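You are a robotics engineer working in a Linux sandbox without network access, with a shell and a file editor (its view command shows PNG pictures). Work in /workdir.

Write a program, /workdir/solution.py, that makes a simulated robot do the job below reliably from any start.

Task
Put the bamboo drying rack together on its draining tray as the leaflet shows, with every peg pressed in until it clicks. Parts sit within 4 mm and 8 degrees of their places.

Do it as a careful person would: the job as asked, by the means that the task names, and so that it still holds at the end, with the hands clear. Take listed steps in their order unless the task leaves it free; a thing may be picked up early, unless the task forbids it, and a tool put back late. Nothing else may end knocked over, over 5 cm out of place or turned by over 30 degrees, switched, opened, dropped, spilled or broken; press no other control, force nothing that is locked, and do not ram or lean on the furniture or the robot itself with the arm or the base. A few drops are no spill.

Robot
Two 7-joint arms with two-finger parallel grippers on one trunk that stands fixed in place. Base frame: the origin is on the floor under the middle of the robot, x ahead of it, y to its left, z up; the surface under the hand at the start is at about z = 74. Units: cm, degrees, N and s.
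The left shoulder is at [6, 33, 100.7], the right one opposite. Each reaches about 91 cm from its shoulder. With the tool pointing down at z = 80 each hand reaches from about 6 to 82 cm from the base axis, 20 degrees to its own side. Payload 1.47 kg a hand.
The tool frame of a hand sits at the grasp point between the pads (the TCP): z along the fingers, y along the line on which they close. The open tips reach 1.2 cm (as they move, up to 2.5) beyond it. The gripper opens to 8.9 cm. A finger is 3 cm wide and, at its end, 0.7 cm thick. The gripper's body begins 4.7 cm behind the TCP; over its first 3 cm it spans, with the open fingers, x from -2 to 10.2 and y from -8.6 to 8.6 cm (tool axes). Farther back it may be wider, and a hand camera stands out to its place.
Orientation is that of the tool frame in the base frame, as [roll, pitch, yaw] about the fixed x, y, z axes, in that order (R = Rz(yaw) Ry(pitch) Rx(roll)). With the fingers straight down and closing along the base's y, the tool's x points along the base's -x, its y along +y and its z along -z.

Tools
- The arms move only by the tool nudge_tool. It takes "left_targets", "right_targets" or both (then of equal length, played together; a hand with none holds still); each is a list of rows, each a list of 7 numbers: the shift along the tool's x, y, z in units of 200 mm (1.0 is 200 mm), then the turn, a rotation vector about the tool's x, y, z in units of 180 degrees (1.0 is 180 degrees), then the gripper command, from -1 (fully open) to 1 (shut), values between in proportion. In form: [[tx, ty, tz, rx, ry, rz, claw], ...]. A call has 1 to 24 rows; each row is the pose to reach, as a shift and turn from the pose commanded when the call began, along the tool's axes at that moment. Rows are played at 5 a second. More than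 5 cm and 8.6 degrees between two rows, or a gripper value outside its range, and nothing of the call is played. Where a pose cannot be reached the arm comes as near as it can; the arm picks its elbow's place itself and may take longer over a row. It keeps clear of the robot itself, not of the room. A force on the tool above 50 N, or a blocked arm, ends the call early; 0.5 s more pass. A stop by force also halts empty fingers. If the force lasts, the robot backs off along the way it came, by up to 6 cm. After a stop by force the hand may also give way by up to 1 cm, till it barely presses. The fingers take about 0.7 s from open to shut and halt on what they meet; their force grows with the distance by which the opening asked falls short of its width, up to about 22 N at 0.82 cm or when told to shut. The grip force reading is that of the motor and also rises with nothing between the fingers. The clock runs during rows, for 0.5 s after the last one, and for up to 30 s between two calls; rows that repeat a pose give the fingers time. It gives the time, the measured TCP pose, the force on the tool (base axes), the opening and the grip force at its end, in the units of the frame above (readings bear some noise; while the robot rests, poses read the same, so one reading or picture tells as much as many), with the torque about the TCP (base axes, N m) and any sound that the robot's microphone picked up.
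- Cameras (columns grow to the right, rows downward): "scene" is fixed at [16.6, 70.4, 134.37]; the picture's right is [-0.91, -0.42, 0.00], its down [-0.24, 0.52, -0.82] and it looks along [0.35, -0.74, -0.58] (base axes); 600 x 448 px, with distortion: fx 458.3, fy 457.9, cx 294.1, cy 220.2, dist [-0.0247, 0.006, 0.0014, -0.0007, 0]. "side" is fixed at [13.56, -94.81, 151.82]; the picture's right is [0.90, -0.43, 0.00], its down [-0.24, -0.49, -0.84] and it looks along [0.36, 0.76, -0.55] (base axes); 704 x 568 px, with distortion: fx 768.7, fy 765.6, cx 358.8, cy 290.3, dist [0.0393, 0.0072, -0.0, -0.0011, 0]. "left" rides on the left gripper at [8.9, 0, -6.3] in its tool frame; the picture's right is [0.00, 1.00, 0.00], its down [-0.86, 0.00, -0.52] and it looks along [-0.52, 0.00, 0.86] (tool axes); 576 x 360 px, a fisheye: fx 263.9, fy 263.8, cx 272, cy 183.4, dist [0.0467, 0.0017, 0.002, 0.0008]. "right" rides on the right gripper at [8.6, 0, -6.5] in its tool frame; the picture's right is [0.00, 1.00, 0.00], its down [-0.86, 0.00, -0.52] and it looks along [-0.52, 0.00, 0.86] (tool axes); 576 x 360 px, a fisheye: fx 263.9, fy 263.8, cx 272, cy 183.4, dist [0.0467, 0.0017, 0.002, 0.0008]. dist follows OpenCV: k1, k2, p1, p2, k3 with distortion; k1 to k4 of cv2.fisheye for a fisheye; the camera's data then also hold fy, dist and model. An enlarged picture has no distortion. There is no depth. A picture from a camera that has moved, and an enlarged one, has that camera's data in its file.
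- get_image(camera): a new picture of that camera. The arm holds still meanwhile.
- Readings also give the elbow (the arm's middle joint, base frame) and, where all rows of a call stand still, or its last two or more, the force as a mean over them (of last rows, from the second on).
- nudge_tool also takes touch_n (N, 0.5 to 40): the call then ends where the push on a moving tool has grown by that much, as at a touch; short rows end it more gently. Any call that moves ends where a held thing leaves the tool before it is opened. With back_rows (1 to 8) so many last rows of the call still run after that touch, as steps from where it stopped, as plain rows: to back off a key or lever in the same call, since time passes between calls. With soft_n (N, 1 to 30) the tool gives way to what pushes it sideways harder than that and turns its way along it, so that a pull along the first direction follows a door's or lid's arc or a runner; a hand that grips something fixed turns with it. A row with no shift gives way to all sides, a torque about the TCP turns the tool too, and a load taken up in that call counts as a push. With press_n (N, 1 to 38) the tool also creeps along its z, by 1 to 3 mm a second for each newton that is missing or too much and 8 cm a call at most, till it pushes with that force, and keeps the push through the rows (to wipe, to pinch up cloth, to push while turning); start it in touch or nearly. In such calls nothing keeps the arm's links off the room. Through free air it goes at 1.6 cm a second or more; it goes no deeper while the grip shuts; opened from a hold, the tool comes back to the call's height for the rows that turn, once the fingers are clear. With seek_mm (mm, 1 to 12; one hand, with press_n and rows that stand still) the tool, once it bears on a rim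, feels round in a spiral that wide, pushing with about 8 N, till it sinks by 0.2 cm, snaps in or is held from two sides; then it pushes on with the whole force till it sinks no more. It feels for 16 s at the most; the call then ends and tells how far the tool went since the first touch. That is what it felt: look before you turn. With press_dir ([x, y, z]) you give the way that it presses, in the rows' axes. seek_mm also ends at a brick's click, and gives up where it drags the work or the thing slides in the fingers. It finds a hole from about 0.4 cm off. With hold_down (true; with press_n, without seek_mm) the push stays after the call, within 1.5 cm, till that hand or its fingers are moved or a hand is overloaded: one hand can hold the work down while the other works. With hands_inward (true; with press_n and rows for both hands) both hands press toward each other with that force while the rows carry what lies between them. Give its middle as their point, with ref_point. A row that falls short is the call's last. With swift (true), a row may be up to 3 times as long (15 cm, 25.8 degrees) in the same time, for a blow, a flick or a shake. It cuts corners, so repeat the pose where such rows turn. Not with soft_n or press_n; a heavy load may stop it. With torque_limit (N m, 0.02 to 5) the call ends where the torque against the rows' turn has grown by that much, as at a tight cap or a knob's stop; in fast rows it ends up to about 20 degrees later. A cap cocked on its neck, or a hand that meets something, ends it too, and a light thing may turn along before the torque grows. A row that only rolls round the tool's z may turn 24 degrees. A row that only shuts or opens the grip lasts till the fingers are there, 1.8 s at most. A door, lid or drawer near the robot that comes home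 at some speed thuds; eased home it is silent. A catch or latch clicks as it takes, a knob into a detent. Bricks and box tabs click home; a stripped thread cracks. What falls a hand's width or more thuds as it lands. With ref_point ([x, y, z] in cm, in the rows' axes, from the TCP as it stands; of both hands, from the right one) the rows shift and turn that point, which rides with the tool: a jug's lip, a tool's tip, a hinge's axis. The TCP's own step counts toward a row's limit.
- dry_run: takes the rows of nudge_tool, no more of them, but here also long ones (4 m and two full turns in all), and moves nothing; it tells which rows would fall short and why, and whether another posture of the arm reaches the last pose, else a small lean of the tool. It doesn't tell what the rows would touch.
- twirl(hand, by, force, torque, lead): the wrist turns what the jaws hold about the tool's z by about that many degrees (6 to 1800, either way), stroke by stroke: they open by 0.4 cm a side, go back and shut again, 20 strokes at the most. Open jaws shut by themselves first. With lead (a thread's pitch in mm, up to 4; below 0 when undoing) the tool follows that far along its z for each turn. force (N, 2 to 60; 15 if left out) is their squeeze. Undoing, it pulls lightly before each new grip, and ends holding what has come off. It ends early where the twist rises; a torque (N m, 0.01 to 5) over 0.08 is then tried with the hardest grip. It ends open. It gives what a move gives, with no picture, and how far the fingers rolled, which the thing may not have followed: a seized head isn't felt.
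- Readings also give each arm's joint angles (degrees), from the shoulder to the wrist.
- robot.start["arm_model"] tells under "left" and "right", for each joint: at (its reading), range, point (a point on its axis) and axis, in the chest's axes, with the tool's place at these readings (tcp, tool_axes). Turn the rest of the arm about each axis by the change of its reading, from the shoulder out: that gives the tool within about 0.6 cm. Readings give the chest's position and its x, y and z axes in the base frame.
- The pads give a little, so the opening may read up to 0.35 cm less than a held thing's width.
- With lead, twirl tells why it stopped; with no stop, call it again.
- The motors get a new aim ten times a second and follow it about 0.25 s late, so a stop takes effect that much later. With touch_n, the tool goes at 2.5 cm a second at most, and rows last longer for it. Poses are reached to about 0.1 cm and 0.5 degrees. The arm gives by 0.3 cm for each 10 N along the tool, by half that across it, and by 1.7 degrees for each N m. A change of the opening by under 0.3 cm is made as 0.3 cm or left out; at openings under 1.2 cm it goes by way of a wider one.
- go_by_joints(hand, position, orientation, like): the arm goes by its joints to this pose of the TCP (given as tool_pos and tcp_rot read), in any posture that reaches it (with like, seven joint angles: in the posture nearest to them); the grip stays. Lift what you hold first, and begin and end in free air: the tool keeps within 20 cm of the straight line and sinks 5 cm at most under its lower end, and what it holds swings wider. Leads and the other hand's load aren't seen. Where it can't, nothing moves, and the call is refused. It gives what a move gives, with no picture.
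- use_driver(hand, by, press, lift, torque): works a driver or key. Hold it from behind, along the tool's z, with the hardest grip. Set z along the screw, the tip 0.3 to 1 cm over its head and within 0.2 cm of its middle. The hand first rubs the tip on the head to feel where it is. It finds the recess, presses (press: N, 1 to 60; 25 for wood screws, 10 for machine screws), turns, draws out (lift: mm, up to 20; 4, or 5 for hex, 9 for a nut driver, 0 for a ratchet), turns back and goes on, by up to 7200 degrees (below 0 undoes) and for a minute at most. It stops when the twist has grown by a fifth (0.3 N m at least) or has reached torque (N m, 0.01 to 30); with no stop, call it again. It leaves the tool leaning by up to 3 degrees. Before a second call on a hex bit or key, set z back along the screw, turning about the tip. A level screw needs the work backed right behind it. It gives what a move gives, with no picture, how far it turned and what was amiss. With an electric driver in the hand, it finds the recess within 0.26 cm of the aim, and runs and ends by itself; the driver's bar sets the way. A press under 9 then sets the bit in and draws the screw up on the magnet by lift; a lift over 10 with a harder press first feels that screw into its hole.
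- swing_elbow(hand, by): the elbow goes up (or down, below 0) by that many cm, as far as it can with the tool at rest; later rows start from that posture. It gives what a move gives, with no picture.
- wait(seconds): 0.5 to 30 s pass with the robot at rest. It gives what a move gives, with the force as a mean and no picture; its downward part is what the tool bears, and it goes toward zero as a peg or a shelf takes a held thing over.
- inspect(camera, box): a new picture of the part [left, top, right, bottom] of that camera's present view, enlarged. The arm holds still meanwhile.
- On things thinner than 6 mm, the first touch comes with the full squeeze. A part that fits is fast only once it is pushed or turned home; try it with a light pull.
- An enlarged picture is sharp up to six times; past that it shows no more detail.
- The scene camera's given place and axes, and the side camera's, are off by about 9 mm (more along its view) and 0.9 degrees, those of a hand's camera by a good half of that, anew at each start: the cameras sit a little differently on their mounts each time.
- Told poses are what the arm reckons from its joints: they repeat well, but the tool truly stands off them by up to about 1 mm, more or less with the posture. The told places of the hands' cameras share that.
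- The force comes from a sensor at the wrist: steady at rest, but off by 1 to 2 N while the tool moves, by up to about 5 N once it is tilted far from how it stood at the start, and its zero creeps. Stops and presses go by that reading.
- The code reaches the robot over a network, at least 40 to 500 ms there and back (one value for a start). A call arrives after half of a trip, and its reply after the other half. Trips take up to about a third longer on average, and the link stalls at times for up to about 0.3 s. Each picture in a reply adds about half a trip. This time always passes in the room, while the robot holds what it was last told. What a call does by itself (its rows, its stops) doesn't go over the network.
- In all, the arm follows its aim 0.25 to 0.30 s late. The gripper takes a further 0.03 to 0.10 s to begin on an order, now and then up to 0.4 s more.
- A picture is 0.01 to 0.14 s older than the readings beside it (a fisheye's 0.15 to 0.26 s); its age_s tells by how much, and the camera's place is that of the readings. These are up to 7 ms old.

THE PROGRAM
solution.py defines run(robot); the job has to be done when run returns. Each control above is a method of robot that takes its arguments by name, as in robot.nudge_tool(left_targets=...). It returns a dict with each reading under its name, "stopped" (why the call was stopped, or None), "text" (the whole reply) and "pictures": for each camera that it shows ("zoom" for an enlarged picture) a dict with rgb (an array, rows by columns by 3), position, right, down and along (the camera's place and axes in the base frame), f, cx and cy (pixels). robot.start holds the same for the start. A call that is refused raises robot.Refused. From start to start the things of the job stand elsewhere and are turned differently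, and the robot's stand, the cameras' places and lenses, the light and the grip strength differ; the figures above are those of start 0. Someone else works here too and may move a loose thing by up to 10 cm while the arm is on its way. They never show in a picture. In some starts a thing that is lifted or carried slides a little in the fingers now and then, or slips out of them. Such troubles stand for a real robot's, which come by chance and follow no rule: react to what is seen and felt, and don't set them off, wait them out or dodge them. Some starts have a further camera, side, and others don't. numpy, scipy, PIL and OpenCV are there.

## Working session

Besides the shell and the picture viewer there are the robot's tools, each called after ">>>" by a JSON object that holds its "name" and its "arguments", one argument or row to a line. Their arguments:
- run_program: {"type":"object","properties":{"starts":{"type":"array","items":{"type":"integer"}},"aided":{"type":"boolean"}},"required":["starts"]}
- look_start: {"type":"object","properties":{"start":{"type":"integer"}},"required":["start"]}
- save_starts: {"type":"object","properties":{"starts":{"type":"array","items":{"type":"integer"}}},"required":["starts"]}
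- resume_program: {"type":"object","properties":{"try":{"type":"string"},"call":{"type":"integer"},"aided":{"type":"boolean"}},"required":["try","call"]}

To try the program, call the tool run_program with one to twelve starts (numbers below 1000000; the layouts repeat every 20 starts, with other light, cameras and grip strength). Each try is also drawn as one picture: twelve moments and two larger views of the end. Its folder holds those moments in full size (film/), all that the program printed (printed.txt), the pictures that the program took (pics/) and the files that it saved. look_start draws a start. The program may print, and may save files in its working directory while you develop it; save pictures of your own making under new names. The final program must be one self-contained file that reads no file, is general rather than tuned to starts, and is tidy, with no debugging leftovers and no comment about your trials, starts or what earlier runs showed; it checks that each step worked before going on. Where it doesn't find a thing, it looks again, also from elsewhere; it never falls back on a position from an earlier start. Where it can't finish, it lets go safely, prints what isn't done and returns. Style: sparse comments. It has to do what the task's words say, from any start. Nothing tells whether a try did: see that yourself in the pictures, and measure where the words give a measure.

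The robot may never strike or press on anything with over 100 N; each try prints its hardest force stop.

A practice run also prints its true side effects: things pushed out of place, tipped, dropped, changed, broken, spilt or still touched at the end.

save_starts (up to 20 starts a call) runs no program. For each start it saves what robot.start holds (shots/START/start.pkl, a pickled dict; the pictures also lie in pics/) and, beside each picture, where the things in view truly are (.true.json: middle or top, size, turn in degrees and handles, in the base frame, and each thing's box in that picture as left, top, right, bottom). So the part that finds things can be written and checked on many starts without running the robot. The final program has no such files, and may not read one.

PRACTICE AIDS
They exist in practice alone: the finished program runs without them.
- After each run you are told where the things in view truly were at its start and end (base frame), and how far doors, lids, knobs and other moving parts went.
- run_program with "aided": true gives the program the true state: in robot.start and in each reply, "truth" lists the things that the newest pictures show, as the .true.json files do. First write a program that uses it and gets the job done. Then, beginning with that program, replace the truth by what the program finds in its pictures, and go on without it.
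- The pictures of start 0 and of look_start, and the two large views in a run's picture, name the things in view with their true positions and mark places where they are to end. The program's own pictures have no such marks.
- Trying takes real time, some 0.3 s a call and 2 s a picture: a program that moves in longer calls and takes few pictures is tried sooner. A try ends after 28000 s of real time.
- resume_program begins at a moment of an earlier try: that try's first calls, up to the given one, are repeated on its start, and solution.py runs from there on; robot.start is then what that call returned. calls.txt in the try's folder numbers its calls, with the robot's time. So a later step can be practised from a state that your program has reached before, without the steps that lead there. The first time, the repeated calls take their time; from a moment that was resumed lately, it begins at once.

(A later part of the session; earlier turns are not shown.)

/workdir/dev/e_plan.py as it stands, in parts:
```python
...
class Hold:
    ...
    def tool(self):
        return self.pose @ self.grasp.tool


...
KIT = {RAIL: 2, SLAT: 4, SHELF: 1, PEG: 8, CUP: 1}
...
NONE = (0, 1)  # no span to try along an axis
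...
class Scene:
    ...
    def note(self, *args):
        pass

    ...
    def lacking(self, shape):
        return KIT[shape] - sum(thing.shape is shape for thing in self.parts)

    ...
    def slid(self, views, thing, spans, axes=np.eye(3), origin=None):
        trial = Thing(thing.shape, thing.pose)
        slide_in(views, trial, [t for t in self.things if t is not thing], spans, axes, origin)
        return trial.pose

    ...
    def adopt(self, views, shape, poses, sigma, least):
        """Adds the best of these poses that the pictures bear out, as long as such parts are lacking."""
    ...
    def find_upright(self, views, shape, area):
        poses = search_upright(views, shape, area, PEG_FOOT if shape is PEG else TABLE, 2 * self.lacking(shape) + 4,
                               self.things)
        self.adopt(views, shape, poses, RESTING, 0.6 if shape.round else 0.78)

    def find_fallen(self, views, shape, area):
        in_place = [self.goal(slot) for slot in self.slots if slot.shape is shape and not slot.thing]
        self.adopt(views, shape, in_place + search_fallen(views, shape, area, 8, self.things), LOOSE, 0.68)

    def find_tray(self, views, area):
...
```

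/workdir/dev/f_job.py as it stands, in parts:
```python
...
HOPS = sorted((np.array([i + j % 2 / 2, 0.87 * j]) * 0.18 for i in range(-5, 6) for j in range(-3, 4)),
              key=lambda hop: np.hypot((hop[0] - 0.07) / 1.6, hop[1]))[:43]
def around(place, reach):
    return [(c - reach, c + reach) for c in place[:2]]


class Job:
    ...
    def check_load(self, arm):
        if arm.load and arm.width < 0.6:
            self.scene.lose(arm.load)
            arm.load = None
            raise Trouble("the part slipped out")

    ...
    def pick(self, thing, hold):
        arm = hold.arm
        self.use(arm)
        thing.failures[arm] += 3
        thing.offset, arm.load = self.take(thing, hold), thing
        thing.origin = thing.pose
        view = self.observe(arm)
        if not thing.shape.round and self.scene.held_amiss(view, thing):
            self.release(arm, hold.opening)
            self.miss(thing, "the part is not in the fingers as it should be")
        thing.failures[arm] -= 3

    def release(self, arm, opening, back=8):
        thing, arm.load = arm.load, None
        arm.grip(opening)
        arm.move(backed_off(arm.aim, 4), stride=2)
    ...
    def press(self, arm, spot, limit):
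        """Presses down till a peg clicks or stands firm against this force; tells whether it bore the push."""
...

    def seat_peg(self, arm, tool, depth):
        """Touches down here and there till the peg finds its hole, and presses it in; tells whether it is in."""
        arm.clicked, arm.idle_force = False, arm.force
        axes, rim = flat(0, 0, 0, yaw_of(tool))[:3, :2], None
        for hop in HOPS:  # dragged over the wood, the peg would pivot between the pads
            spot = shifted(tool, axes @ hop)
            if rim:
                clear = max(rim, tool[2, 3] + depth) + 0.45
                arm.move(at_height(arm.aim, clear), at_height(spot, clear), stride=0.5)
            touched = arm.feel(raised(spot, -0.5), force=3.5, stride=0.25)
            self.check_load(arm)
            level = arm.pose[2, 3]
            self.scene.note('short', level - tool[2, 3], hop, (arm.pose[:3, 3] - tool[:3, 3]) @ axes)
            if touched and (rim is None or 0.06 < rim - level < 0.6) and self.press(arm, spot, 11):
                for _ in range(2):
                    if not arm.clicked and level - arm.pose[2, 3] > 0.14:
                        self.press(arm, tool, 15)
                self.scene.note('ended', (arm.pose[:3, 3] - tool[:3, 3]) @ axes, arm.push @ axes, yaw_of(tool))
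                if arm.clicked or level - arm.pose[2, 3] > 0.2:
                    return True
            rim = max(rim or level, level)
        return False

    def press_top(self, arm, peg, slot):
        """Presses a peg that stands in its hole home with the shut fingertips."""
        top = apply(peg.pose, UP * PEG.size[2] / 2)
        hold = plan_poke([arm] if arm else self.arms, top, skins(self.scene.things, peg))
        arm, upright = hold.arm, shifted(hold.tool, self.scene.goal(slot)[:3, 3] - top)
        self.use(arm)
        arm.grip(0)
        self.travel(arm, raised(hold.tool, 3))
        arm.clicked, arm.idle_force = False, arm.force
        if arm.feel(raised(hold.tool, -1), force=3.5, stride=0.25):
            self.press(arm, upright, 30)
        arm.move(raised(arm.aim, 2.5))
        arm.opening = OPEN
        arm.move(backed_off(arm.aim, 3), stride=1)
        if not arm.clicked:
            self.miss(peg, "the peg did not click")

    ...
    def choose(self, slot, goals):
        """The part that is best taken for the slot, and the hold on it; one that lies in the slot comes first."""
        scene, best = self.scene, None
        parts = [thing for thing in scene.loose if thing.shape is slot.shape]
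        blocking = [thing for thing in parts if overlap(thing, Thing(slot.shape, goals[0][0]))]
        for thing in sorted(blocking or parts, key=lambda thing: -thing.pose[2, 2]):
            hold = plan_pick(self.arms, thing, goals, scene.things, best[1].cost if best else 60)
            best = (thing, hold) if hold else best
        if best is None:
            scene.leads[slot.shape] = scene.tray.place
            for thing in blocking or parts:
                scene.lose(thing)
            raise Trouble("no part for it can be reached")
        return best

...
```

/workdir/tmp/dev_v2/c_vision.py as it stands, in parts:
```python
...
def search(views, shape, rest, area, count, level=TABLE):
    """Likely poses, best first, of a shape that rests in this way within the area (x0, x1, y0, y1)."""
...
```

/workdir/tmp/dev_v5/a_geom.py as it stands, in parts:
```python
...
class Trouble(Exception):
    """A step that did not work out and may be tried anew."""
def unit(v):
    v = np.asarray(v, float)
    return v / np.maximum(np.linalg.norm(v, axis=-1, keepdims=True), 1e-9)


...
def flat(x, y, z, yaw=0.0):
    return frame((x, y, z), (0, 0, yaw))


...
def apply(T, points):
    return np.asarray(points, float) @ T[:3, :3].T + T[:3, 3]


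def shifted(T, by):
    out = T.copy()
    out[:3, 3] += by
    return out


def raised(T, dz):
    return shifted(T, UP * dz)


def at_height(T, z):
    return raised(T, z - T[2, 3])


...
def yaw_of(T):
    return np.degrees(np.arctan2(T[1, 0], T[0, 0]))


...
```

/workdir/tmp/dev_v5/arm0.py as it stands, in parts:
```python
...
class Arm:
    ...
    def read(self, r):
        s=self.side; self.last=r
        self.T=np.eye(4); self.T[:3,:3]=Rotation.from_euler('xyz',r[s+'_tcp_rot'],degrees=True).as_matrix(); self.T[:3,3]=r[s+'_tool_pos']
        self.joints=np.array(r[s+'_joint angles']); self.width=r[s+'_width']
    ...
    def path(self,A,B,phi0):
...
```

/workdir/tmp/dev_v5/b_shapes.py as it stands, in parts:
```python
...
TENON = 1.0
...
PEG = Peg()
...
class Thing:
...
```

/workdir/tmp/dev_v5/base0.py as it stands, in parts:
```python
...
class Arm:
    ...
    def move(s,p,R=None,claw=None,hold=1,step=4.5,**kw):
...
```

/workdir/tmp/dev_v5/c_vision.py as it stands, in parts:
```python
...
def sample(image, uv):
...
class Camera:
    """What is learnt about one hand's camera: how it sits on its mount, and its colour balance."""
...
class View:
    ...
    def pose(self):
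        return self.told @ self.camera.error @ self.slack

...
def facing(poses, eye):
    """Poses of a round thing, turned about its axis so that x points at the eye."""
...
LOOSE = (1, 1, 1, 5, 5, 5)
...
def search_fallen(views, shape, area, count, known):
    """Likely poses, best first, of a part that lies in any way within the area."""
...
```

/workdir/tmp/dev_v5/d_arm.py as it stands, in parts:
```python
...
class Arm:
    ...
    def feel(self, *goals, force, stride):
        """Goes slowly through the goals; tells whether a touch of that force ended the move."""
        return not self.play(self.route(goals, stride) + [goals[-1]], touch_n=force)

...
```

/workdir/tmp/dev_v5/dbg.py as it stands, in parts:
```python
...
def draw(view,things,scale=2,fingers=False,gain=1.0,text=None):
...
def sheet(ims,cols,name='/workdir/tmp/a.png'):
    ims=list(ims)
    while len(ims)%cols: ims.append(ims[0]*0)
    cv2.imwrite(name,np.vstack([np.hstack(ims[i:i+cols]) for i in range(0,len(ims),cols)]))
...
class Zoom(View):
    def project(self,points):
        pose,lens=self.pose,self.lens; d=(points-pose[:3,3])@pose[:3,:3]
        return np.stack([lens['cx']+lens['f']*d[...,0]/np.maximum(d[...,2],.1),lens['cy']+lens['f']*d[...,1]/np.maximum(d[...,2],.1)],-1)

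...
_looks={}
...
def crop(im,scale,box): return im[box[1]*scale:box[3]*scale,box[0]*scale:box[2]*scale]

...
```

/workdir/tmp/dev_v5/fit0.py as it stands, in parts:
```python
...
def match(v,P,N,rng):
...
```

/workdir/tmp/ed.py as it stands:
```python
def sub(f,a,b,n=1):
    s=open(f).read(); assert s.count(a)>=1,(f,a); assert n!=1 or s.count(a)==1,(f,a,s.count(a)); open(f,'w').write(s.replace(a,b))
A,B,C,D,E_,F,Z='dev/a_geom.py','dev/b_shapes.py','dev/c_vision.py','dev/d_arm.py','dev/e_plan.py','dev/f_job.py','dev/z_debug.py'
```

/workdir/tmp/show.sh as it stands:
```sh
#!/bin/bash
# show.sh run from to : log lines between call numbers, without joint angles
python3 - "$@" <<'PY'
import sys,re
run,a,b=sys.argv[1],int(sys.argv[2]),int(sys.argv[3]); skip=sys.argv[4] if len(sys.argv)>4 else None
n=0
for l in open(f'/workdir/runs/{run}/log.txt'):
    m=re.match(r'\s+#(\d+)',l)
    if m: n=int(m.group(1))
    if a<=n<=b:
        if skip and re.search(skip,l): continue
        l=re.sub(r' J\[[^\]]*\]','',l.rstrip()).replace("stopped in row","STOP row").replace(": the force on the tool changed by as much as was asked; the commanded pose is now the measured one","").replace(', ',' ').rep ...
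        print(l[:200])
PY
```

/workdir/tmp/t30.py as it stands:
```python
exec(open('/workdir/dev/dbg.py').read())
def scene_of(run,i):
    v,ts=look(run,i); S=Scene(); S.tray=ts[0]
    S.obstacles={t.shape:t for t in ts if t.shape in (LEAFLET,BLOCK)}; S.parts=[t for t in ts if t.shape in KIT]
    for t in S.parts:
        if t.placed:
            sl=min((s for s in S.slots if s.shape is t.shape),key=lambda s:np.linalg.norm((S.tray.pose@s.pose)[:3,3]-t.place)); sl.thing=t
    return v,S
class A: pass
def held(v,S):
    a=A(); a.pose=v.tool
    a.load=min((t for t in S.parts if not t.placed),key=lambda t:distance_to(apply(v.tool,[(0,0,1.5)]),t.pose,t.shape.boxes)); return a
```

```bash
cd /workdir && cat > tmp/sag.py <<'E'
import glob,re,sys,numpy as np
num=lambda s:[float(x) for x in s.split(', ')]
first={True:[],False:[]}; S=[]; drops={True:[],False:[]}
for f in sorted(sum((glob.glob(f'runs/{p}*/log.txt') for p in sys.argv[1:]),[])):
    seq=[]; blk=False; pre=None
    for l in open(f):
        if l.startswith(' plan '): blk=' peg ' in l and 'face0' in l and re.search(r'79\.[12]\] face0',l); seq=[]
        m=re.match(r'\s+#\d+ t\d+ (\w) (\d+)r (.*?) p\[(.*?)\] F\[(.*?)\]',l)
        if m:
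            side,p,Fz=m.group(1),np.array(num(m.group(4))),np.array(num(m.group(5)))
            if 'touch_n' in m.group(3): pre=(p,Fz); steps=[]
            elif pre: steps.append((p,Fz))
        m=re.match(r'\s+short (\S+) \[',l)
        if m: seq.append(float(m.group(1)))
        m=re.match(r'\s+pressed (\w+) (\S+)',l)
        if m and pre and seq:
            ok=float(m.group(2))>0.14
            if len(seq)==1 and blk: first[ok].append(seq[0])
            if len(seq)>1: drops[ok].append(round(max(seq[-4:-1])-seq[-1],2))
            if not ok:
                sh=np.array([6,33 if side=='l' else -33]); r=pre[0][:2]-sh; d=np.linalg.norm(r); r/=d
                dp=(steps[-1][0]-pre[0])[:2]; dF=steps[-1][1]-pre[1]
                S.append((d,dp@r/dF[2],np.cross(r,dp)/dF[2],dF[:2]@r))
            pre=None
for k in first: print('in hole' if k else 'rim',sorted(first[k]))
for k in drops: print('drop',k,sorted(drops[k]))
S=np.array(S)
for a,b in ((0,55),(55,62),(62,68),(68,74),(74,90)):
    s=S[(S[:,0]>a)&(S[:,0]<=b)]
    if len(s): print(a,b,len(s),s[:,1:].mean(0).round(4),s[:,1:].std(0).round(4))
E
python tmp/sag.py 019 020 021 2>&1 | grep -v Deprec | sed 's/0\././g; s/, / /g'
```

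```text
  S.append((d,dp@r/dF[2],np.cross(r,dp)/dF[2],dF[:2]@r))
in hole [.73 .73 .74 .74 .74 .75 .75 .76 .76 .77 .77 .77 .77 .78 .78 .78 .78 .78 .78 .78 .78 .78 .78 .79 .79 .79 .79 .79 .79 .79 .79 .79 .79 .79 .79 .79 .79 .79 .79 .79 .79 .8 .8 .8 .8 .8 .8 .8 .8 .8 .8 .8 .8 .8 .8 .8 .8 .8 .8 .8 .8 .8 .8 .8 .81 .81 .81 .81 .81 .81 .81 .81 .81 .81 .81 .81 .81 .81 .81 .81 .82 .82 .82 .82 .82 .82 .82 .82 .82 .82 .82 .82 .82 .82 .82 .82 .83 .83 .83 .83 .83 .83 .83 .83 .83 .83 .83 .84 .84 .84 .84 .84 .84 .84 .84 .84 .84 .84 .85 .85 .85 .85 .85 .85 .85 .85 .85 .85 .85 .85 .85 .85 .86 .86 .86 .86 .86 .86 .86 .87 .87 .87 .87 .88 .88 .89 .9 .9 .91 .91 .93 .97 .97 .97 .98 .99 .99 1.0 1.02 1.2]
rim [.9 .92 .94 .94 .95 .95 .96 .96 .97 .97 .97 .97 .97 .97 .98 .98 .98 .98 .98 .99 .99 .99 .99 .99 .99 .99 .99 .99 1.0 1.0 1.0 1.0 1.0 1.0 1.0 1.0 1.0 1.01 1.01 1.01 1.01 1.01 1.01 1.01 1.01 1.01 1.01 1.02 1.02 1.02 1.02 1.03 1.03 1.1 1.15 1.23 1.86]
drop True [-.64 .06 .07 .07 .08 .09 .11 .12 .14 .15 .15 .15 .15 .16 .16 .16 .16 .16 .16 .16 .16 .17 .17 .17 .17 .17 .17 .18 .18 .18 .18 .18 .18 .18 .18 .18 .18 .18 .18 .19 .19 .19 .19 .19 .19 .19 .19 .19 .2 .2 .2 .2 .2 .2 .21 .21 .21 .22 .22 .23 .24]
drop False [.01 .03 .03 .04 .04 .07 .07 .07 .1 .14 .17 .22]
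0 55 3 [ 3.6000e-03  3.0000e-04 -2.5555e+00] [1.200e-03 5.000e-04 7.079e-01]
55 62 6 [ 4.6000e-03  8.0000e-04 -2.5134e+00] [.0013 .0021 .5051]
62 68 25 [ 2.90e-03 -1.80e-03 -1.87e+00] [.0029 .0055 .6459]
68 74 32 [ .0051  .0016 -1.0997] [.0072 .0027 .8178]
74 90 6 [ .0011 -.0026 -1.0585] [.0054 .0083 .6868]
```

```bash
cd /workdir && sed -n 1,60p dev/dbg.py | grep -A12 -E "^def (draw|crop|sheet)" | head -50; cat > tmp/t41.py <<'E'
exec(open('/workdir/tmp/t30.py').read())
import re
def pegs(run):
    out=[]; cur=None
    for l in open(f'runs/{run}/log.txt'):
        if l.startswith(' plan ') and ' peg ' in l: cur=dict(L=[],ln=re.search(r'ln(\d+)',l).group(1)); out.append(cur)
        m=re.search(r' look (\d+)',l)
        if m: i=int(m.group(1))
        if cur is not None and l.startswith('   held peg'): cur['L'].append(i)
        if cur is not None and l.startswith('   ended'): cur['E']=re.search(r'\[(.*?)\]',l).group(1)
    return out
if __name__=='__main__':
    ims=[]
    for spec in sys.argv[1:]:
        run,k=spec.split(':'); p=pegs(run)[int(k)]; print(spec,p)
        for i in p['L'][:2]:
            v,S=scene_of(run,i); a=held(v,S); uv=v.project(apply(a.load.pose,[(0,0,-2)]))[0].astype(int)
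            im=draw(v,[],3); 
            for z,r in ((-4.25,.3),(-3.25,.64),(4.25,.64)):
                for u in v.project(apply(a.load.pose,[(r*np.cos(t),r*np.sin(t),z) for t in np.arange(0,6.28,.4)])): cv2.circle(im,tuple((u*3+1).astype(int)),1,(255,0,0),-1)
            ims.append(crop(im,3,(uv[0]-25,uv[1]-35,uv[0]+25,uv[1]+125)))
        _looks.clear()
    sheet(ims,len(ims))
E
python tmp/t41.py 021_start302:1 019_start207:0 019_start207:2 019_start207:5
```

```text
def draw(view,things,scale=2,fingers=False,gain=1.0,text=None):
    im=cv2.resize(np.clip(view.lens['rgb'][:,:,::-1]*float(gain),0,255).astype(np.uint8),None,fx=scale,fy=scale,interpolation=cv2.INTER_CUBIC)
    for t in things:
        P,N,ch,off,w=match_edges(view,t,things,2)
        for uv,o,ww in zip(view.project(P),off,w):
            cv2.circle(im,tuple(int(round(((a+.5)*scale-.5)*8)) for a in uv),8,(0,255,0) if ww>.2 and abs(o)<1.2 else (0,0,255),-1,cv2.LINE_AA,3)
    if fingers:
        for lo,hi in view.fingers:
            for ax in range(3):
                for a,b in itertools.product((0,1),(0,1)):
                    P=np.zeros((12,3)); o=[i for i in range(3) if i!=ax]; P[:,ax]=np.linspace(lo[ax],hi[ax],12); P[:,o[0]]=(lo,hi)[a][o[0]]; P[:,o[1]]=(lo,hi)[b][o[1]]
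                    cv2.polylines(im,[((view.project(apply(view.tool,P))+.5)*scale).astype(np.int32)],False,(255,0,255),1)
    if text: cv2.putText(im,text,(8,22),0,.7,(255,255,0),2)
--
def sheet(ims,cols,name='/workdir/tmp/a.png'):
    ims=list(ims)
    while len(ims)%cols: ims.append(ims[0]*0)
    cv2.imwrite(name,np.vstack([np.hstack(ims[i:i+cols]) for i in range(0,len(ims),cols)]))
def xyy(t): return np.r_[t.place,yaw_of(t.pose)].round(2)
def truth(s):
    out={}
    for f in glob.glob(f'/workdir/shots/{s%20}/pics/*.true.json'):
        for t in json.load(open(f))['things']: out[(t['name'],tuple(t['centre']))]=t
    res=[]
    for t in out.values():
        sh={'notched rail':RAIL,'drilled slat':SLAT,'cup shelf':SHELF,'chopstick cup':CUP,'bamboo peg':PEG}.get(t['name'])
        if sh is None: continue
021_start302:1 {'L': [62, 63], 'ln': '9', 'E': '0.01, -0.56'}
019_start207:0 {'L': [55, 56, 57], 'ln': '9', 'E': '0.5, 0.11'}
019_start207:2 {'L': [62, 63], 'ln': '0', 'E': '0.56, 0.28'}
019_start207:5 {'L': [71, 72], 'ln': '0', 'E': '-0.02, -0.06'}
```

View /workdir/tmp/a.png

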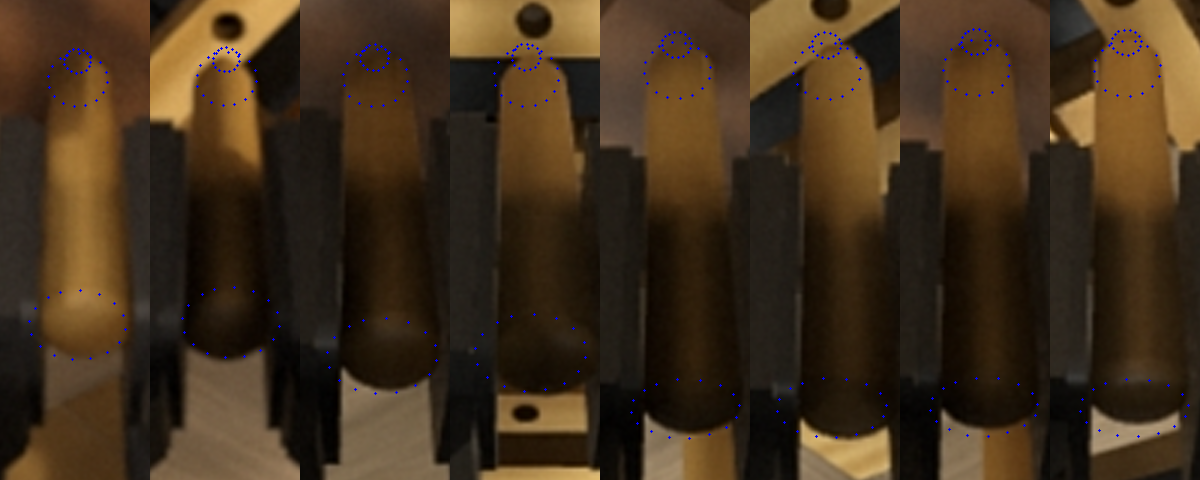

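```bash
cd /workdir && cat > tmp/t42.py <<'E'
__name__='x'
exec(open('/workdir/tmp/t41.py').read())
import glob,pickle
D=[]
for run in sorted(os.path.basename(p) for pat in ('019*','020*','021*') for p in glob.glob('runs/'+pat)):
    for k,p in enumerate(pegs(run)):
        if 'E' not in p or len(p['L'])<2 or int(p['ln'])>40: continue
        item=dict(run=run,k=k,E=[float(x) for x in p['E'].split(', ')],ln=int(p['ln']),views=[])
        for i in (p['L'][0],p['L'][-1]):
            v,S=scene_of(run,i); a=held(v,S)
            item['views'].append(dict(pic=v.lens,tool=v.tool,error=v.camera.error,gains=v.camera.gains,pose=a.load.pose))
        D.append(item)
    _looks.clear()
pickle.dump(D,open('tmp/pegviews.pkl','wb')); print(len(D))
E
sed -i '1a import os' tmp/t42.py; OMP_NUM_THREADS=1 python tmp/t42.py
cat > tmp/t43.py <<'E'
exec(open('/workdir/dev/dbg.py').read())
import pickle
D=pickle.load(open('tmp/pegviews.pkl','rb'))
def mk(d):
    c=Camera(); c.error=d['error']; c.gains=d['gains']; return View(d['pic'],c,d['tool'],1.28)
def pivot(v,pose,sc=18,px=1.2):
    rgb=cv2.GaussianBlur(np.asarray(v.lens['rgb'],np.float32),(0,0),.6)*v.camera.gains
    img=60*np.log(rgb+25); img=np.dstack([img.mean(2),2*(img[...,0]-img[...,2]),4*(img[...,0]-img[...,1])])
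    f=facing(pose,v.eye); a=np.radians(np.arange(100,261,10)); r=.64
    arc=np.c_[r*np.cos(a),r*np.sin(a),0*a-3.25]; ao=np.c_[np.cos(a),np.sin(a),0*a]
    z=np.arange(-3,0,.4); fl=np.vstack([np.c_[0*z,0*z+k*r,z] for k in(-1,1)]); fo=np.vstack([np.c_[0*z,0*z+k,0*z] for k in(-1,1)])
    P=apply(f,np.vstack([arc,fl])); O=np.vstack([ao,fo])@f[:3,:3].T
    ax=flat(0,0,0,yaw_of(v.tool))[:3,:3]; top=apply(pose,(0,0,2.4)); w=((top-P)@pose[:3,2]/6.65)[:,None]
    xs,ys=np.arange(-1.2,1.21,.04),np.arange(-.4,.41,.04); G=np.array([(x,y,0) for x in xs for y in ys])
    Q=P+w*(G@ax.T)[:,None]; uv=v.project(Q); n=unit(v.project(Q+.01*O)-uv)
    d=np.linalg.norm(sample(img,uv-px*n)-sample(img,uv+px*n),axis=-1)
    s=np.tanh(d/sc); s=(s[:,:len(a)].mean(1)+s[:,len(a):].mean(1))/2-.05*(G[:,0]/.6)**2-.03*(G[:,1]/.3)**2
    i=s.argmax(); far=np.abs(G[:,0]-G[i,0])>.2
    return G[i,:2],s[i],s[i]-s[far].max()
R=[]
for it in D:
    (g0,s0,m0),(g1,s1,m1)=(pivot(mk(d),d['pose']) for d in it['views']); R.append([*it['E'],*g0,s0,m0,*g1,s1,m1,it['ln']])
R=np.array(R); np.save('tmp/R.npy',R)
print('grip',R[:,2:4].mean(0).round(2),R[:,2:4].std(0).round(2),'hover',R[:,6:8].mean(0).round(2),R[:,6:8].std(0).round(2))
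print(np.corrcoef(R.T)[:2].round(2))
im=np.full((500,1000,3),255,np.uint8)
for k in (0,1):
    cv2.line(im,(500*k,500),(500*k+500,0),(200,200,200)); cv2.line(im,(500*k+250,0),(500*k+250,500),(200,200,200)); cv2.line(im,(500*k,250),(500*k+500,250),(200,200,200))
    for r in R: cv2.circle(im,(int(500*k+250+r[k]*300),int(250+r[6+k]*300+np.random.randn()*2)),3,(0,150,0) if r[9]>.08 else (0,0,255),-1)
cv2.imwrite('tmp/a.png',im)
E
OMP_NUM_THREADS=1 python tmp/t43.py
```

```text
219
grip [ 0.01 -0.02] [0.15 0.09] hover [ 0.1  -0.04] [0.18 0.09]
[[ 1.    0.34  0.05 -0.08  0.12  0.04  0.14 -0.19  0.11  0.08 -0.07]
 [ 0.34  1.    0.1   0.02  0.01  0.01  0.05 -0.44  0.08  0.04 -0.04]]
```

View /workdir/tmp/a.png

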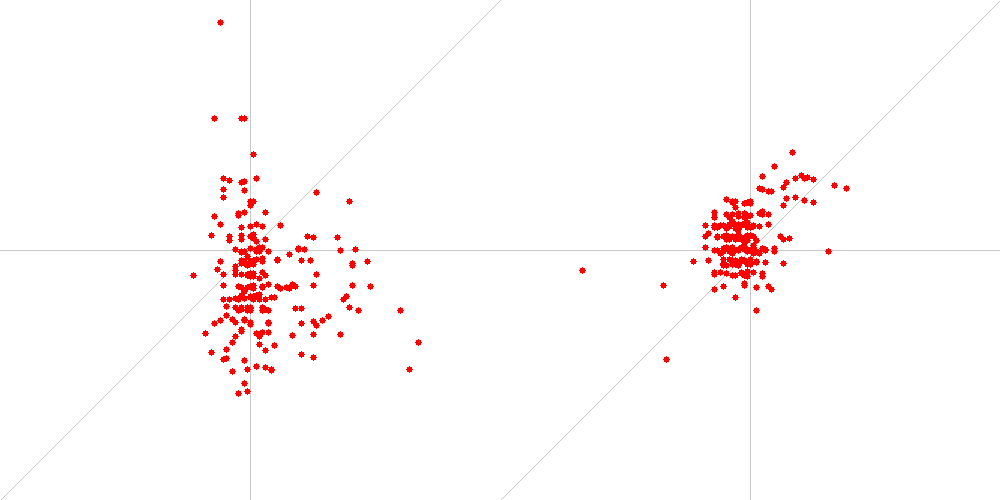

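```bash
cd /workdir && sed -i 's/np.arange(100,261,10)/np.arange(-80,81,10)/' tmp/t43.py && OMP_NUM_THREADS=1 python tmp/t43.py
```

```text
grip [-0.05 -0.03] [0.05 0.08] hover [ 0.01 -0.03] [0.12 0.1 ]
[[ 1.    0.34 -0.03 -0.13  0.14 -0.02 -0.24 -0.28  0.13  0.02 -0.07]
 [ 0.34  1.    0.04  0.02  0.04 -0.03 -0.03 -0.48  0.02  0.05 -0.04]]
```

View /workdir/tmp/a.png

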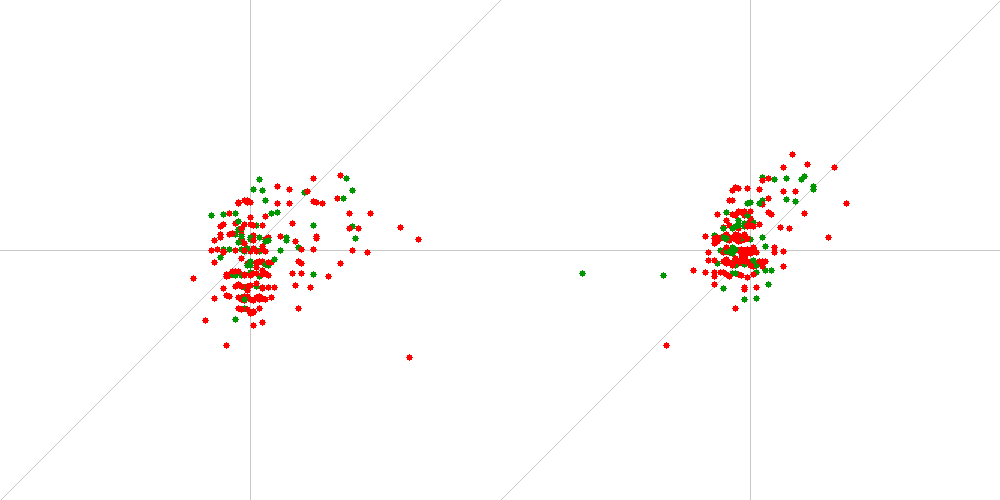

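```bash
cd /workdir && tmp/show.sh 021_start304 729 737 'ob' | cut -c1-230 | head -20; tmp/show.sh 021_start304 112 117 'observe' | cut -c1-200 | head; cat > tmp/t44.py <<'E'
exec(open('/workdir/tmp/t30.py').read())
ims=[]
for run,idx in (('021_start303',(61,62)),('021_start302',(77,78))):
    for i in idx: ims.append(draw(scene_of(run,i)[0],[],1))
sheet(ims,2)
E
python tmp/t44.py
```

```text
  #729 t3410 l 2r  p[63.81 -1.27 87.84] F[-1.2 0.6 0.8] w2.43 g0
  #730 t3412 l 2r  p[63.81 -1.27 87.84] F[-1.2 0.7 0.7] w2.43 g0
  #731 t3413 l 2r  p[63.81 -1.27 87.84] F[-1.0 0.7 0.7] w1.27 g28
TROUBLE in travel: the arm did not get there
 SET DOWN
  #732 t3416 l 9r  p[61.59 -15.3 85.79] F[-1.5 0.2 7.9] w1.27 g28
TROUBLE in travel: the arm did not get there
 SET DOWN
  #733 t3417 l 3r  p[61.52 -15.16 85.76] F[-0.7 -0.4 14.1] w1.27 g28
TROUBLE in travel: the arm did not get there
  #734 t3419 l 2r  p[61.51 -15.14 85.77] F[-1.1 0.9 0.8] w2.27 g0
  #735 t3421 l 3r  p[60.86 -13.62 88.09] F[-1.1 0.8 0.9] w2.27 g0
  #736 t3422 l 4r  p[60.45 -12.32 91.88] F[-1.4 0.7 0.8] w8.88 g0
== near peg of slat 1
 plan left peg [61.6 -15.6 82.4] face0 c1.0 tips[-0.4 0.0 1.1] (5.8 -34 ln20) o2.8
  #737 t3426 l 3r  p[60.39 -12.52 93.22] F[-1.2 0.8 0.8] w8.88 g0
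  #112 look 34 miss [0.03 0.02 0.06]
   held slat at [50.09 33.67 75.0] d[-0.01 0.1 -0.0 0.01 -0.03 -0.05] s0.99
   amiss 0.99 0.99 0.0
  #113 t323 l 3r  p[50.11 34.12 84.16] F[0.0 -0.3 -0.3] w1.81 g28
FORCED DROP slat 3 17 [50.0 33.7 82.1]
  #114 t324 l 2r  p[50.12 34.06 84.23] F[0.3 -0.1 0.1] w3.05 g0 heard: thud
  #115 t326 l 2r  p[50.12 34.06 84.23] F[0.2 -0.2 -0.1] w3.05 g0
  #116 t327 l 2r  p[50.12 34.06 84.23] F[0.3 -0.1 0.0] w0.0 g21
   lose slat [50.04 33.61 82.16]
TROUBLE in travel: the part slipped out
```

View /workdir/tmp/a.png

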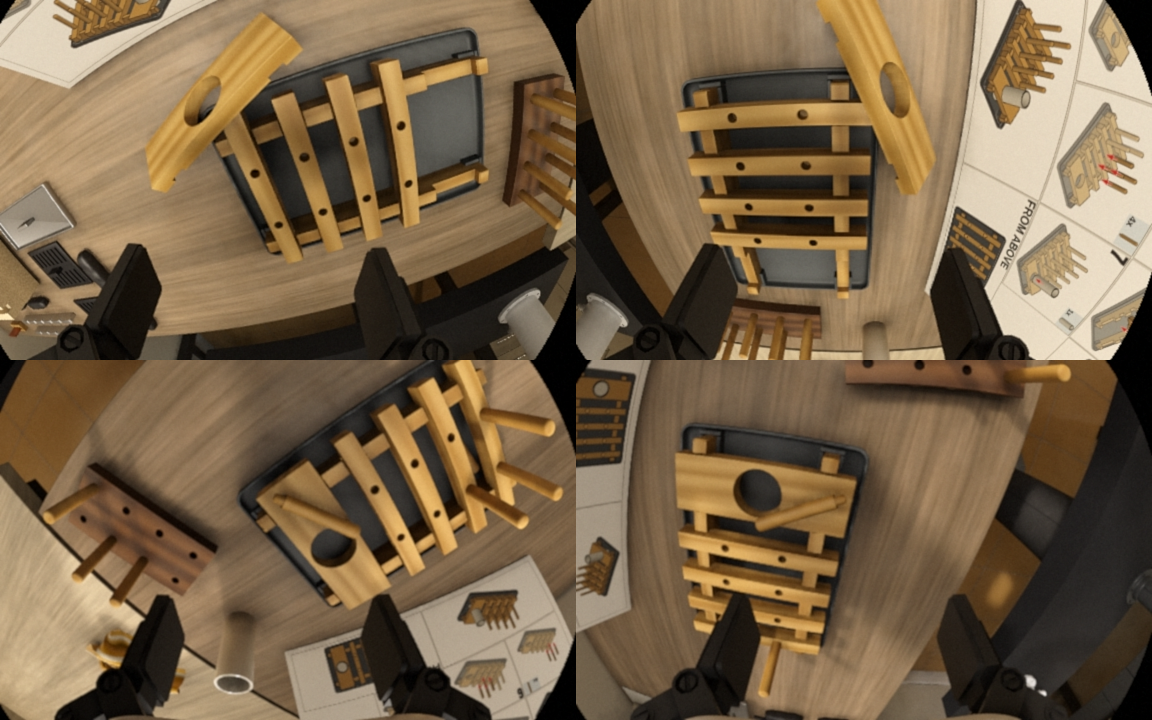

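```bash
cd /workdir && for f in runs/*/log.txt; do grep -B4 "part slipped out" $f | grep -E "^  #[0-9]+ t" | grep -E "stopped|left the|heard" | grep -v " 2r " | sed -E 's/J\[[^]]*\]//; s/F\[[^]]*\]//' | cut -c1-150 | sed "s|^|${f:5:12}|"; done | head -30; cat > tmp/t45.py <<'E'
exec(open('/workdir/tmp/t30.py').read())
import re,time,glob,os
def seeks(run):
    out=[]; cur=None
    for l in open(f'runs/{run}/log.txt'):
        m=re.match(r' SEEK (\w+) \[(.*?)\]',l)
        if m: cur=dict(shape=m.group(1),at=[float(x) for x in m.group(2).split(', ')],L=[],found=[]); out.append(cur)
        elif l.startswith((' plan','==','TROUBLE')): cur=None
        m=re.search(r' look (\d+)',l)
        if m and cur: cur['L'].append(int(m.group(1)))
        m=re.match(r'\s+found \w+ \[(.*?)\] (\S+)',l)
        if m and cur: cur['found'].append(([float(x) for x in m.group(1).split(', ')][:3],m.group(2)))
    return out
SH={s.name:s for s in KIT}
def replay(run,s):
    vs=[scene_of(run,i)[0] for i in s['L']]; S=scene_of(run,s['L'][-1])[1]; shape=SH[s['shape']]; got=[]
    S.note=lambda k,*a: got.append((a[1][:3,3].round(1).tolist(),round(a[2],2))) if k=='found' else None
    t=time.time(); area=around(np.array(s['at']),17); S.find_upright(vs,shape,area)
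    if S.lacking(shape): S.find_fallen(vs,shape,area)
    print(run[-3:],s['shape'],s['L'][0],'was',s['found'],'now',got,f'{time.time()-t:.0f}s',flush=True); return vs,S
if __name__=='__main__':
    for run in sys.argv[1:]:
        ss=seeks(run); last=None; n=0
        for s in ss:
            n=n+1 if s['shape']==last and not prev else 0; last=s['shape']; prev=s['found']
            if n<2 and s['shape'] in ('rail','slat','shelf') and len(s['L'])>1: replay(run,s)
        _looks.clear()
E
```

```text
010_start101  #91 t203 r 16r  p[43.33, 17.48, 83.69]  w0.0 g22  stopped in row 5 (right hand): the held thing left the tool; the commanded pose is now the measure
010_start109  #29 t94 r 11r  p[51.08, -7.91, 86.15]  w0.0 g22  stopped in row 5 (right hand): the held thing left the tool; the commanded pose is now the measured
010_start109  #111 t262 l 16r  p[63.66, 16.77, 83.57]  w0.0 g22  stopped in row 6 (left hand): the held thing left the tool; the commanded pose is now the measure
010_start109  #138 t318 l 15r  p[70.05, 15.93, 84.0]  w0.0 g21  stopped in row 5 (left hand): the held thing left the tool; the commanded pose is now the measured
014_start100  #28 t96 r 14r  p[49.56, 2.52, 85.72]  w0.0 g22  stopped in row 6 (right hand): the held thing left the tool; the commanded pose is now the measured 
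014_start100  #92 t266 l 16r  p[50.94, 17.8, 82.22]  w0.0 g20  stopped in row 10 (left hand): the held thing left the tool; the commanded pose is now the measured
014_start100  #266 t795 r 19r  p[59.6, -25.45, 87.99]  w0.0 g20  stopped in row 5 (right hand): the held thing left the tool; the commanded pose is now the measur
015_start100  #206 t437 r 20r  p[52.15, -21.86, 87.94]  w0.0 g23  stopped in row 7 (right hand): the held thing left the tool; the commanded pose is now the measu
019_start202  #56 t178 l 15r  p[44.52, 28.86, 82.33]  w0.0 g20  stopped in row 6 (left hand): the held thing left the tool; the commanded pose is now the measured
019_start205  #79 t190 l 16r  p[52.64, 29.39, 82.35]  w0.0 g21  stopped in row 6 (left hand): the held thing left the tool; the commanded pose is now the measured
019_start207  #129 t309 l 20r  p[64.17, 23.43, 82.07]  w0.0 g19  stopped in row 7 (left hand): the held thing left the tool; the commanded pose is now the measure
019_start207  #145 t344 l 19r  p[62.19, 16.6, 82.08]  w0.0 g21  stopped in row 8 (left hand): the held thing left the tool; the commanded pose is now the measured
019_start208  #112 t278 l 17r  p[71.35, 25.35, 84.19]  w0.0 g23  stopped in row 5 (left hand): the held thing left the tool; the commanded pose is now the measure
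020_start213  #271 t581 r 15r  p[59.9, -20.68, 88.06]  w0.0 g22  stopped in row 6 (right hand): the held thing left the tool; the commanded pose is now the measur
021_start301  #108 t310 l 7r  p[41.64, 20.25, 79.28]  w0.0 g22  stopped in row 7 (left hand): the held thing left the tool; the commanded pose is now the measured
021_start302  #102 t344 l 15r  p[41.14, 31.21, 82.44]  w0.0 g23  stopped in row 4 (left hand): the held thing left the tool; the commanded pose is now the measure
021_start303  #47 t170 r 14r  p[45.64, -2.05, 85.76]  w0.0 g23  stopped in row 5 (right hand): the held thing left the tool; the commanded pose is now the measure
021_start319  #63 t192 r 13r  p[49.24, -3.7, 85.63]  w0.0 g22  stopped in row 13 (right hand): the held thing left the tool; the commanded pose is now the measure
021_start319  #80 t268 l 18r  p[49.37, -6.96, 84.5]  w0.0 g23  stopped in row 5 (left hand): the held thing left the tool; the commanded pose is now the measured 
```

```bash
cd /workdir && python - <<'E'
exec(open('tmp/ed.py').read())
s=open(F).read(); i=s.index('    def seat_peg'); j=s.index('    def press_top')
s=s[:i]+'''    def press_in(self, arm, spot, tool):
        """Presses on a peg that seems to have found its hole; tells whether it went in."""
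        level = arm.pose[2, 3]
        for over, limit in ((spot, 11), (tool, 15), (tool, 15)):
            bears = self.press(arm, over, limit)
            sunk = level - arm.pose[2, 3]
            if arm.clicked or not bears or not 0.14 < sunk < TENON:
                break
        self.scene.note('ended', (arm.pose[:3, 3] - tool[:3, 3]) @ flat(0, 0, 0, yaw_of(tool))[:3, :2], arm.push, yaw_of(tool))
        if sunk > TENON and not arm.clicked:
            raise Trouble("the peg gives way in the fingers")
        return arm.clicked or (bears and sunk > 0.2)

    def seat_peg(self, arm, tool, depth):
        """Touches down here and there till the peg finds its hole, and presses it in; tells whether it is in."""
        arm.clicked, arm.idle_force = False, arm.force
        axes, rim = flat(0, 0, 0, yaw_of(tool))[:3, :2], tool[2, 3] + depth
        spots, levels, passed, misses = [shifted(tool, axes @ hop) for hop in HOPS], [], None, 0
        while spots:  # dragged over the wood or pressed on it, the peg would pivot between the pads
            spot = spots.pop(0)
            if levels:
                rim = max(levels[-3:])
                clear = max(rim, tool[2, 3] + depth) + 0.45
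                arm.move(at_height(arm.aim, clear), at_height(spot, clear), stride=0.5)
            touched = arm.feel(raised(spot, -0.5), force=3.5, stride=0.25)
            self.check_load(arm)
            level = arm.pose[2, 3]
            self.scene.note('short', level - tool[2, 3], (spot[:3, 3] - tool[:3, 3]) @ axes, (arm.pose[:3, 3] - tool[:3, 3]) @ axes)
            if passed is not None and 0.13 < level - levels[-1] < 0.6:  # so the last touch was in the hole
                spots.insert(0, passed)
            levels.append(level)
            passed = spot
            if touched and 0.085 < rim - level < 0.6:
                if self.press_in(arm, spot, tool):
                    return True
                passed, misses = None, misses + 1
                if misses == 4:
                    raise Trouble("the peg stands askew in the fingers")
        return False

'''+s[j:]
open(F,'w').write(s)
sub(F,'''        thing.failures[arm] -= 3
''','''        thing.failures[arm] -= 3
        if thing.shape is PEG and hold.grasp.face == 0:  # straight out of its hole, or it would pivot between the pads
            arm.move(shifted(arm.aim, 1.5 * thing.pose[:3, 2]), stride=0.3)
            self.check_load(arm)
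''')
sub(F,'''            scene.leads[slot.shape] = scene.tray.place
            for thing in blocking or parts:''','''            scene.leads[slot.shape] = scene.tray.place
            slot.tries += 2
            for thing in blocking or parts:''')
sub(E_,'''        self.adopt(views, shape, in_place + search_fallen(views, shape, area, 8, self.things), LOOSE, 0.68)
''','''        poses = search_fallen(views, shape, area, 8, self.things)
        if not shape.round:  # a bar may lean on something at any roll
            spans = [(0.6, 0.3), (1.2, 0.3), (1.2, 0.3), (45, 7.5), NONE, NONE]
            poses += [self.slid(views, Thing(shape, pose), spans, pose[:3, :3]) for pose in poses]
        self.adopt(views, shape, in_place + poses, LOOSE, 0.68)
''')
E
./build.sh dev/z_debug.py; export OMP_NUM_THREADS=1; (python tmp/t45.py 021_start303 021_start300 021_start301 > tmp/o1.txt 2>&1 &) ; python tmp/t45.py 021_start302 021_start319 021_start316 019_start207 > tmp/o2.txt 2>&1; sleep 20; cat tmp/o1.txt tmp/o2.txt | cut -c1-170
```

```text
Still running in the background as job /tmp/bash_jobs.1000/9916c081d60f (pid 7414).
```

```bash
cd /workdir && cat tmp/o1.txt tmp/o2.txt | cut -c1-170; ps aux | grep t45 | head -3 | cut -c1-150
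```

```text
303 rail 10 was [([36.17, 3.32, 74.7], '0.85')] now [([36.1, 3.3, 74.7], np.float32(0.86))] 115s
303 rail 16 was [([43.48, -2.13, 74.7], '0.95')] now [([43.5, -2.1, 74.7], np.float32(0.97))] 103s
303 rail 32 was [([44.96, 2.5, 75.66], '0.94')] now [([45.0, 2.5, 75.7], np.float32(0.94))] 97s
303 shelf 61 was [] now [] 75s
303 shelf 65 was [] now [] 85s
300 slat 26 was [] now [([51.0, 19.5, 77.2], np.float32(0.92))] 59s
302 rail 14 was [] now [([54.6, 6.4, 76.2], np.float32(0.85))] 108s
302 rail 18 was [([54.64, 6.38, 76.27], '0.87')] now [([54.6, 6.4, 76.3], np.float32(0.87))] 100s
302 slat 31 was [([37.12, 33.2, 74.9], '0.87')] now [([37.1, 33.2, 74.9], np.float32(0.87))] 76s
319 rail 10 was [([42.17, -5.05, 75.6], '0.96')] now [([42.2, -5.0, 75.6], np.float32(0.97))] 8s
319 rail 20 was [([50.3, -3.15, 75.8], '0.98')] now [([50.3, -3.1, 75.8], np.float32(0.99))] 73s
319 rail 26 was [([50.17, -3.16, 75.75], '0.96')] now [([50.2, -3.2, 75.8], np.float32(0.98))] 80s
319 slat 43 was [([43.36, 19.48, 75.0], '0.99')] now [([43.4, 19.5, 75.0], np.float32(0.99))] 5s
319 slat 57 was [([55.0, 14.99, 77.13], '0.94')] now [([55.0, 15.0, 77.1], np.float32(0.94))] 53s
319 shelf 70 was [([70.72, 27.3, 74.8], '1.0')] now [([70.7, 27.3, 74.8], np.float32(1.0))] 4s
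316 rail 10 was [([53.23, 6.57, 75.08], '0.97')] now [([53.2, 6.6, 75.0], np.float32(0.76))] 60s
agent     7446  0.0  0.0   4320  2692 ?        S    09:23   0:00 grep t45
```

```bash
cd /workdir; ls; cat build.sh; wc -l dev/*.py; ls /tmp/bash_jobs.1000/9916c081d60f; cat /tmp/bash_jobs.1000/9916c081d60f/rc; ps aux | grep python | head
```

```text
build.sh
dev
pics
runs
shots
solution.py
start0
tmp
#!/bin/bash
cd /workdir; cat dev/[a-f]_*.py $@ > solution.py; python -c "import solution"
    90 dev/a_geom.py
    56 dev/arm0.py
   258 dev/b_shapes.py
    23 dev/base0.py
   360 dev/c_vision.py
   135 dev/d_arm.py
   102 dev/dbg.py
   525 dev/e_plan.py
   529 dev/f_job.py
    39 dev/fit0.py
    20 dev/x_survey.py
    82 dev/z_debug.py
  2219 total
pid
stderr
stdout
waiter
agent     7473  0.0  0.0   4320  2680 ?        S    09:24   0:00 grep pythoncat: /tmp/bash_jobs.1000/9916c081d60f/rc: No such file or directory
```

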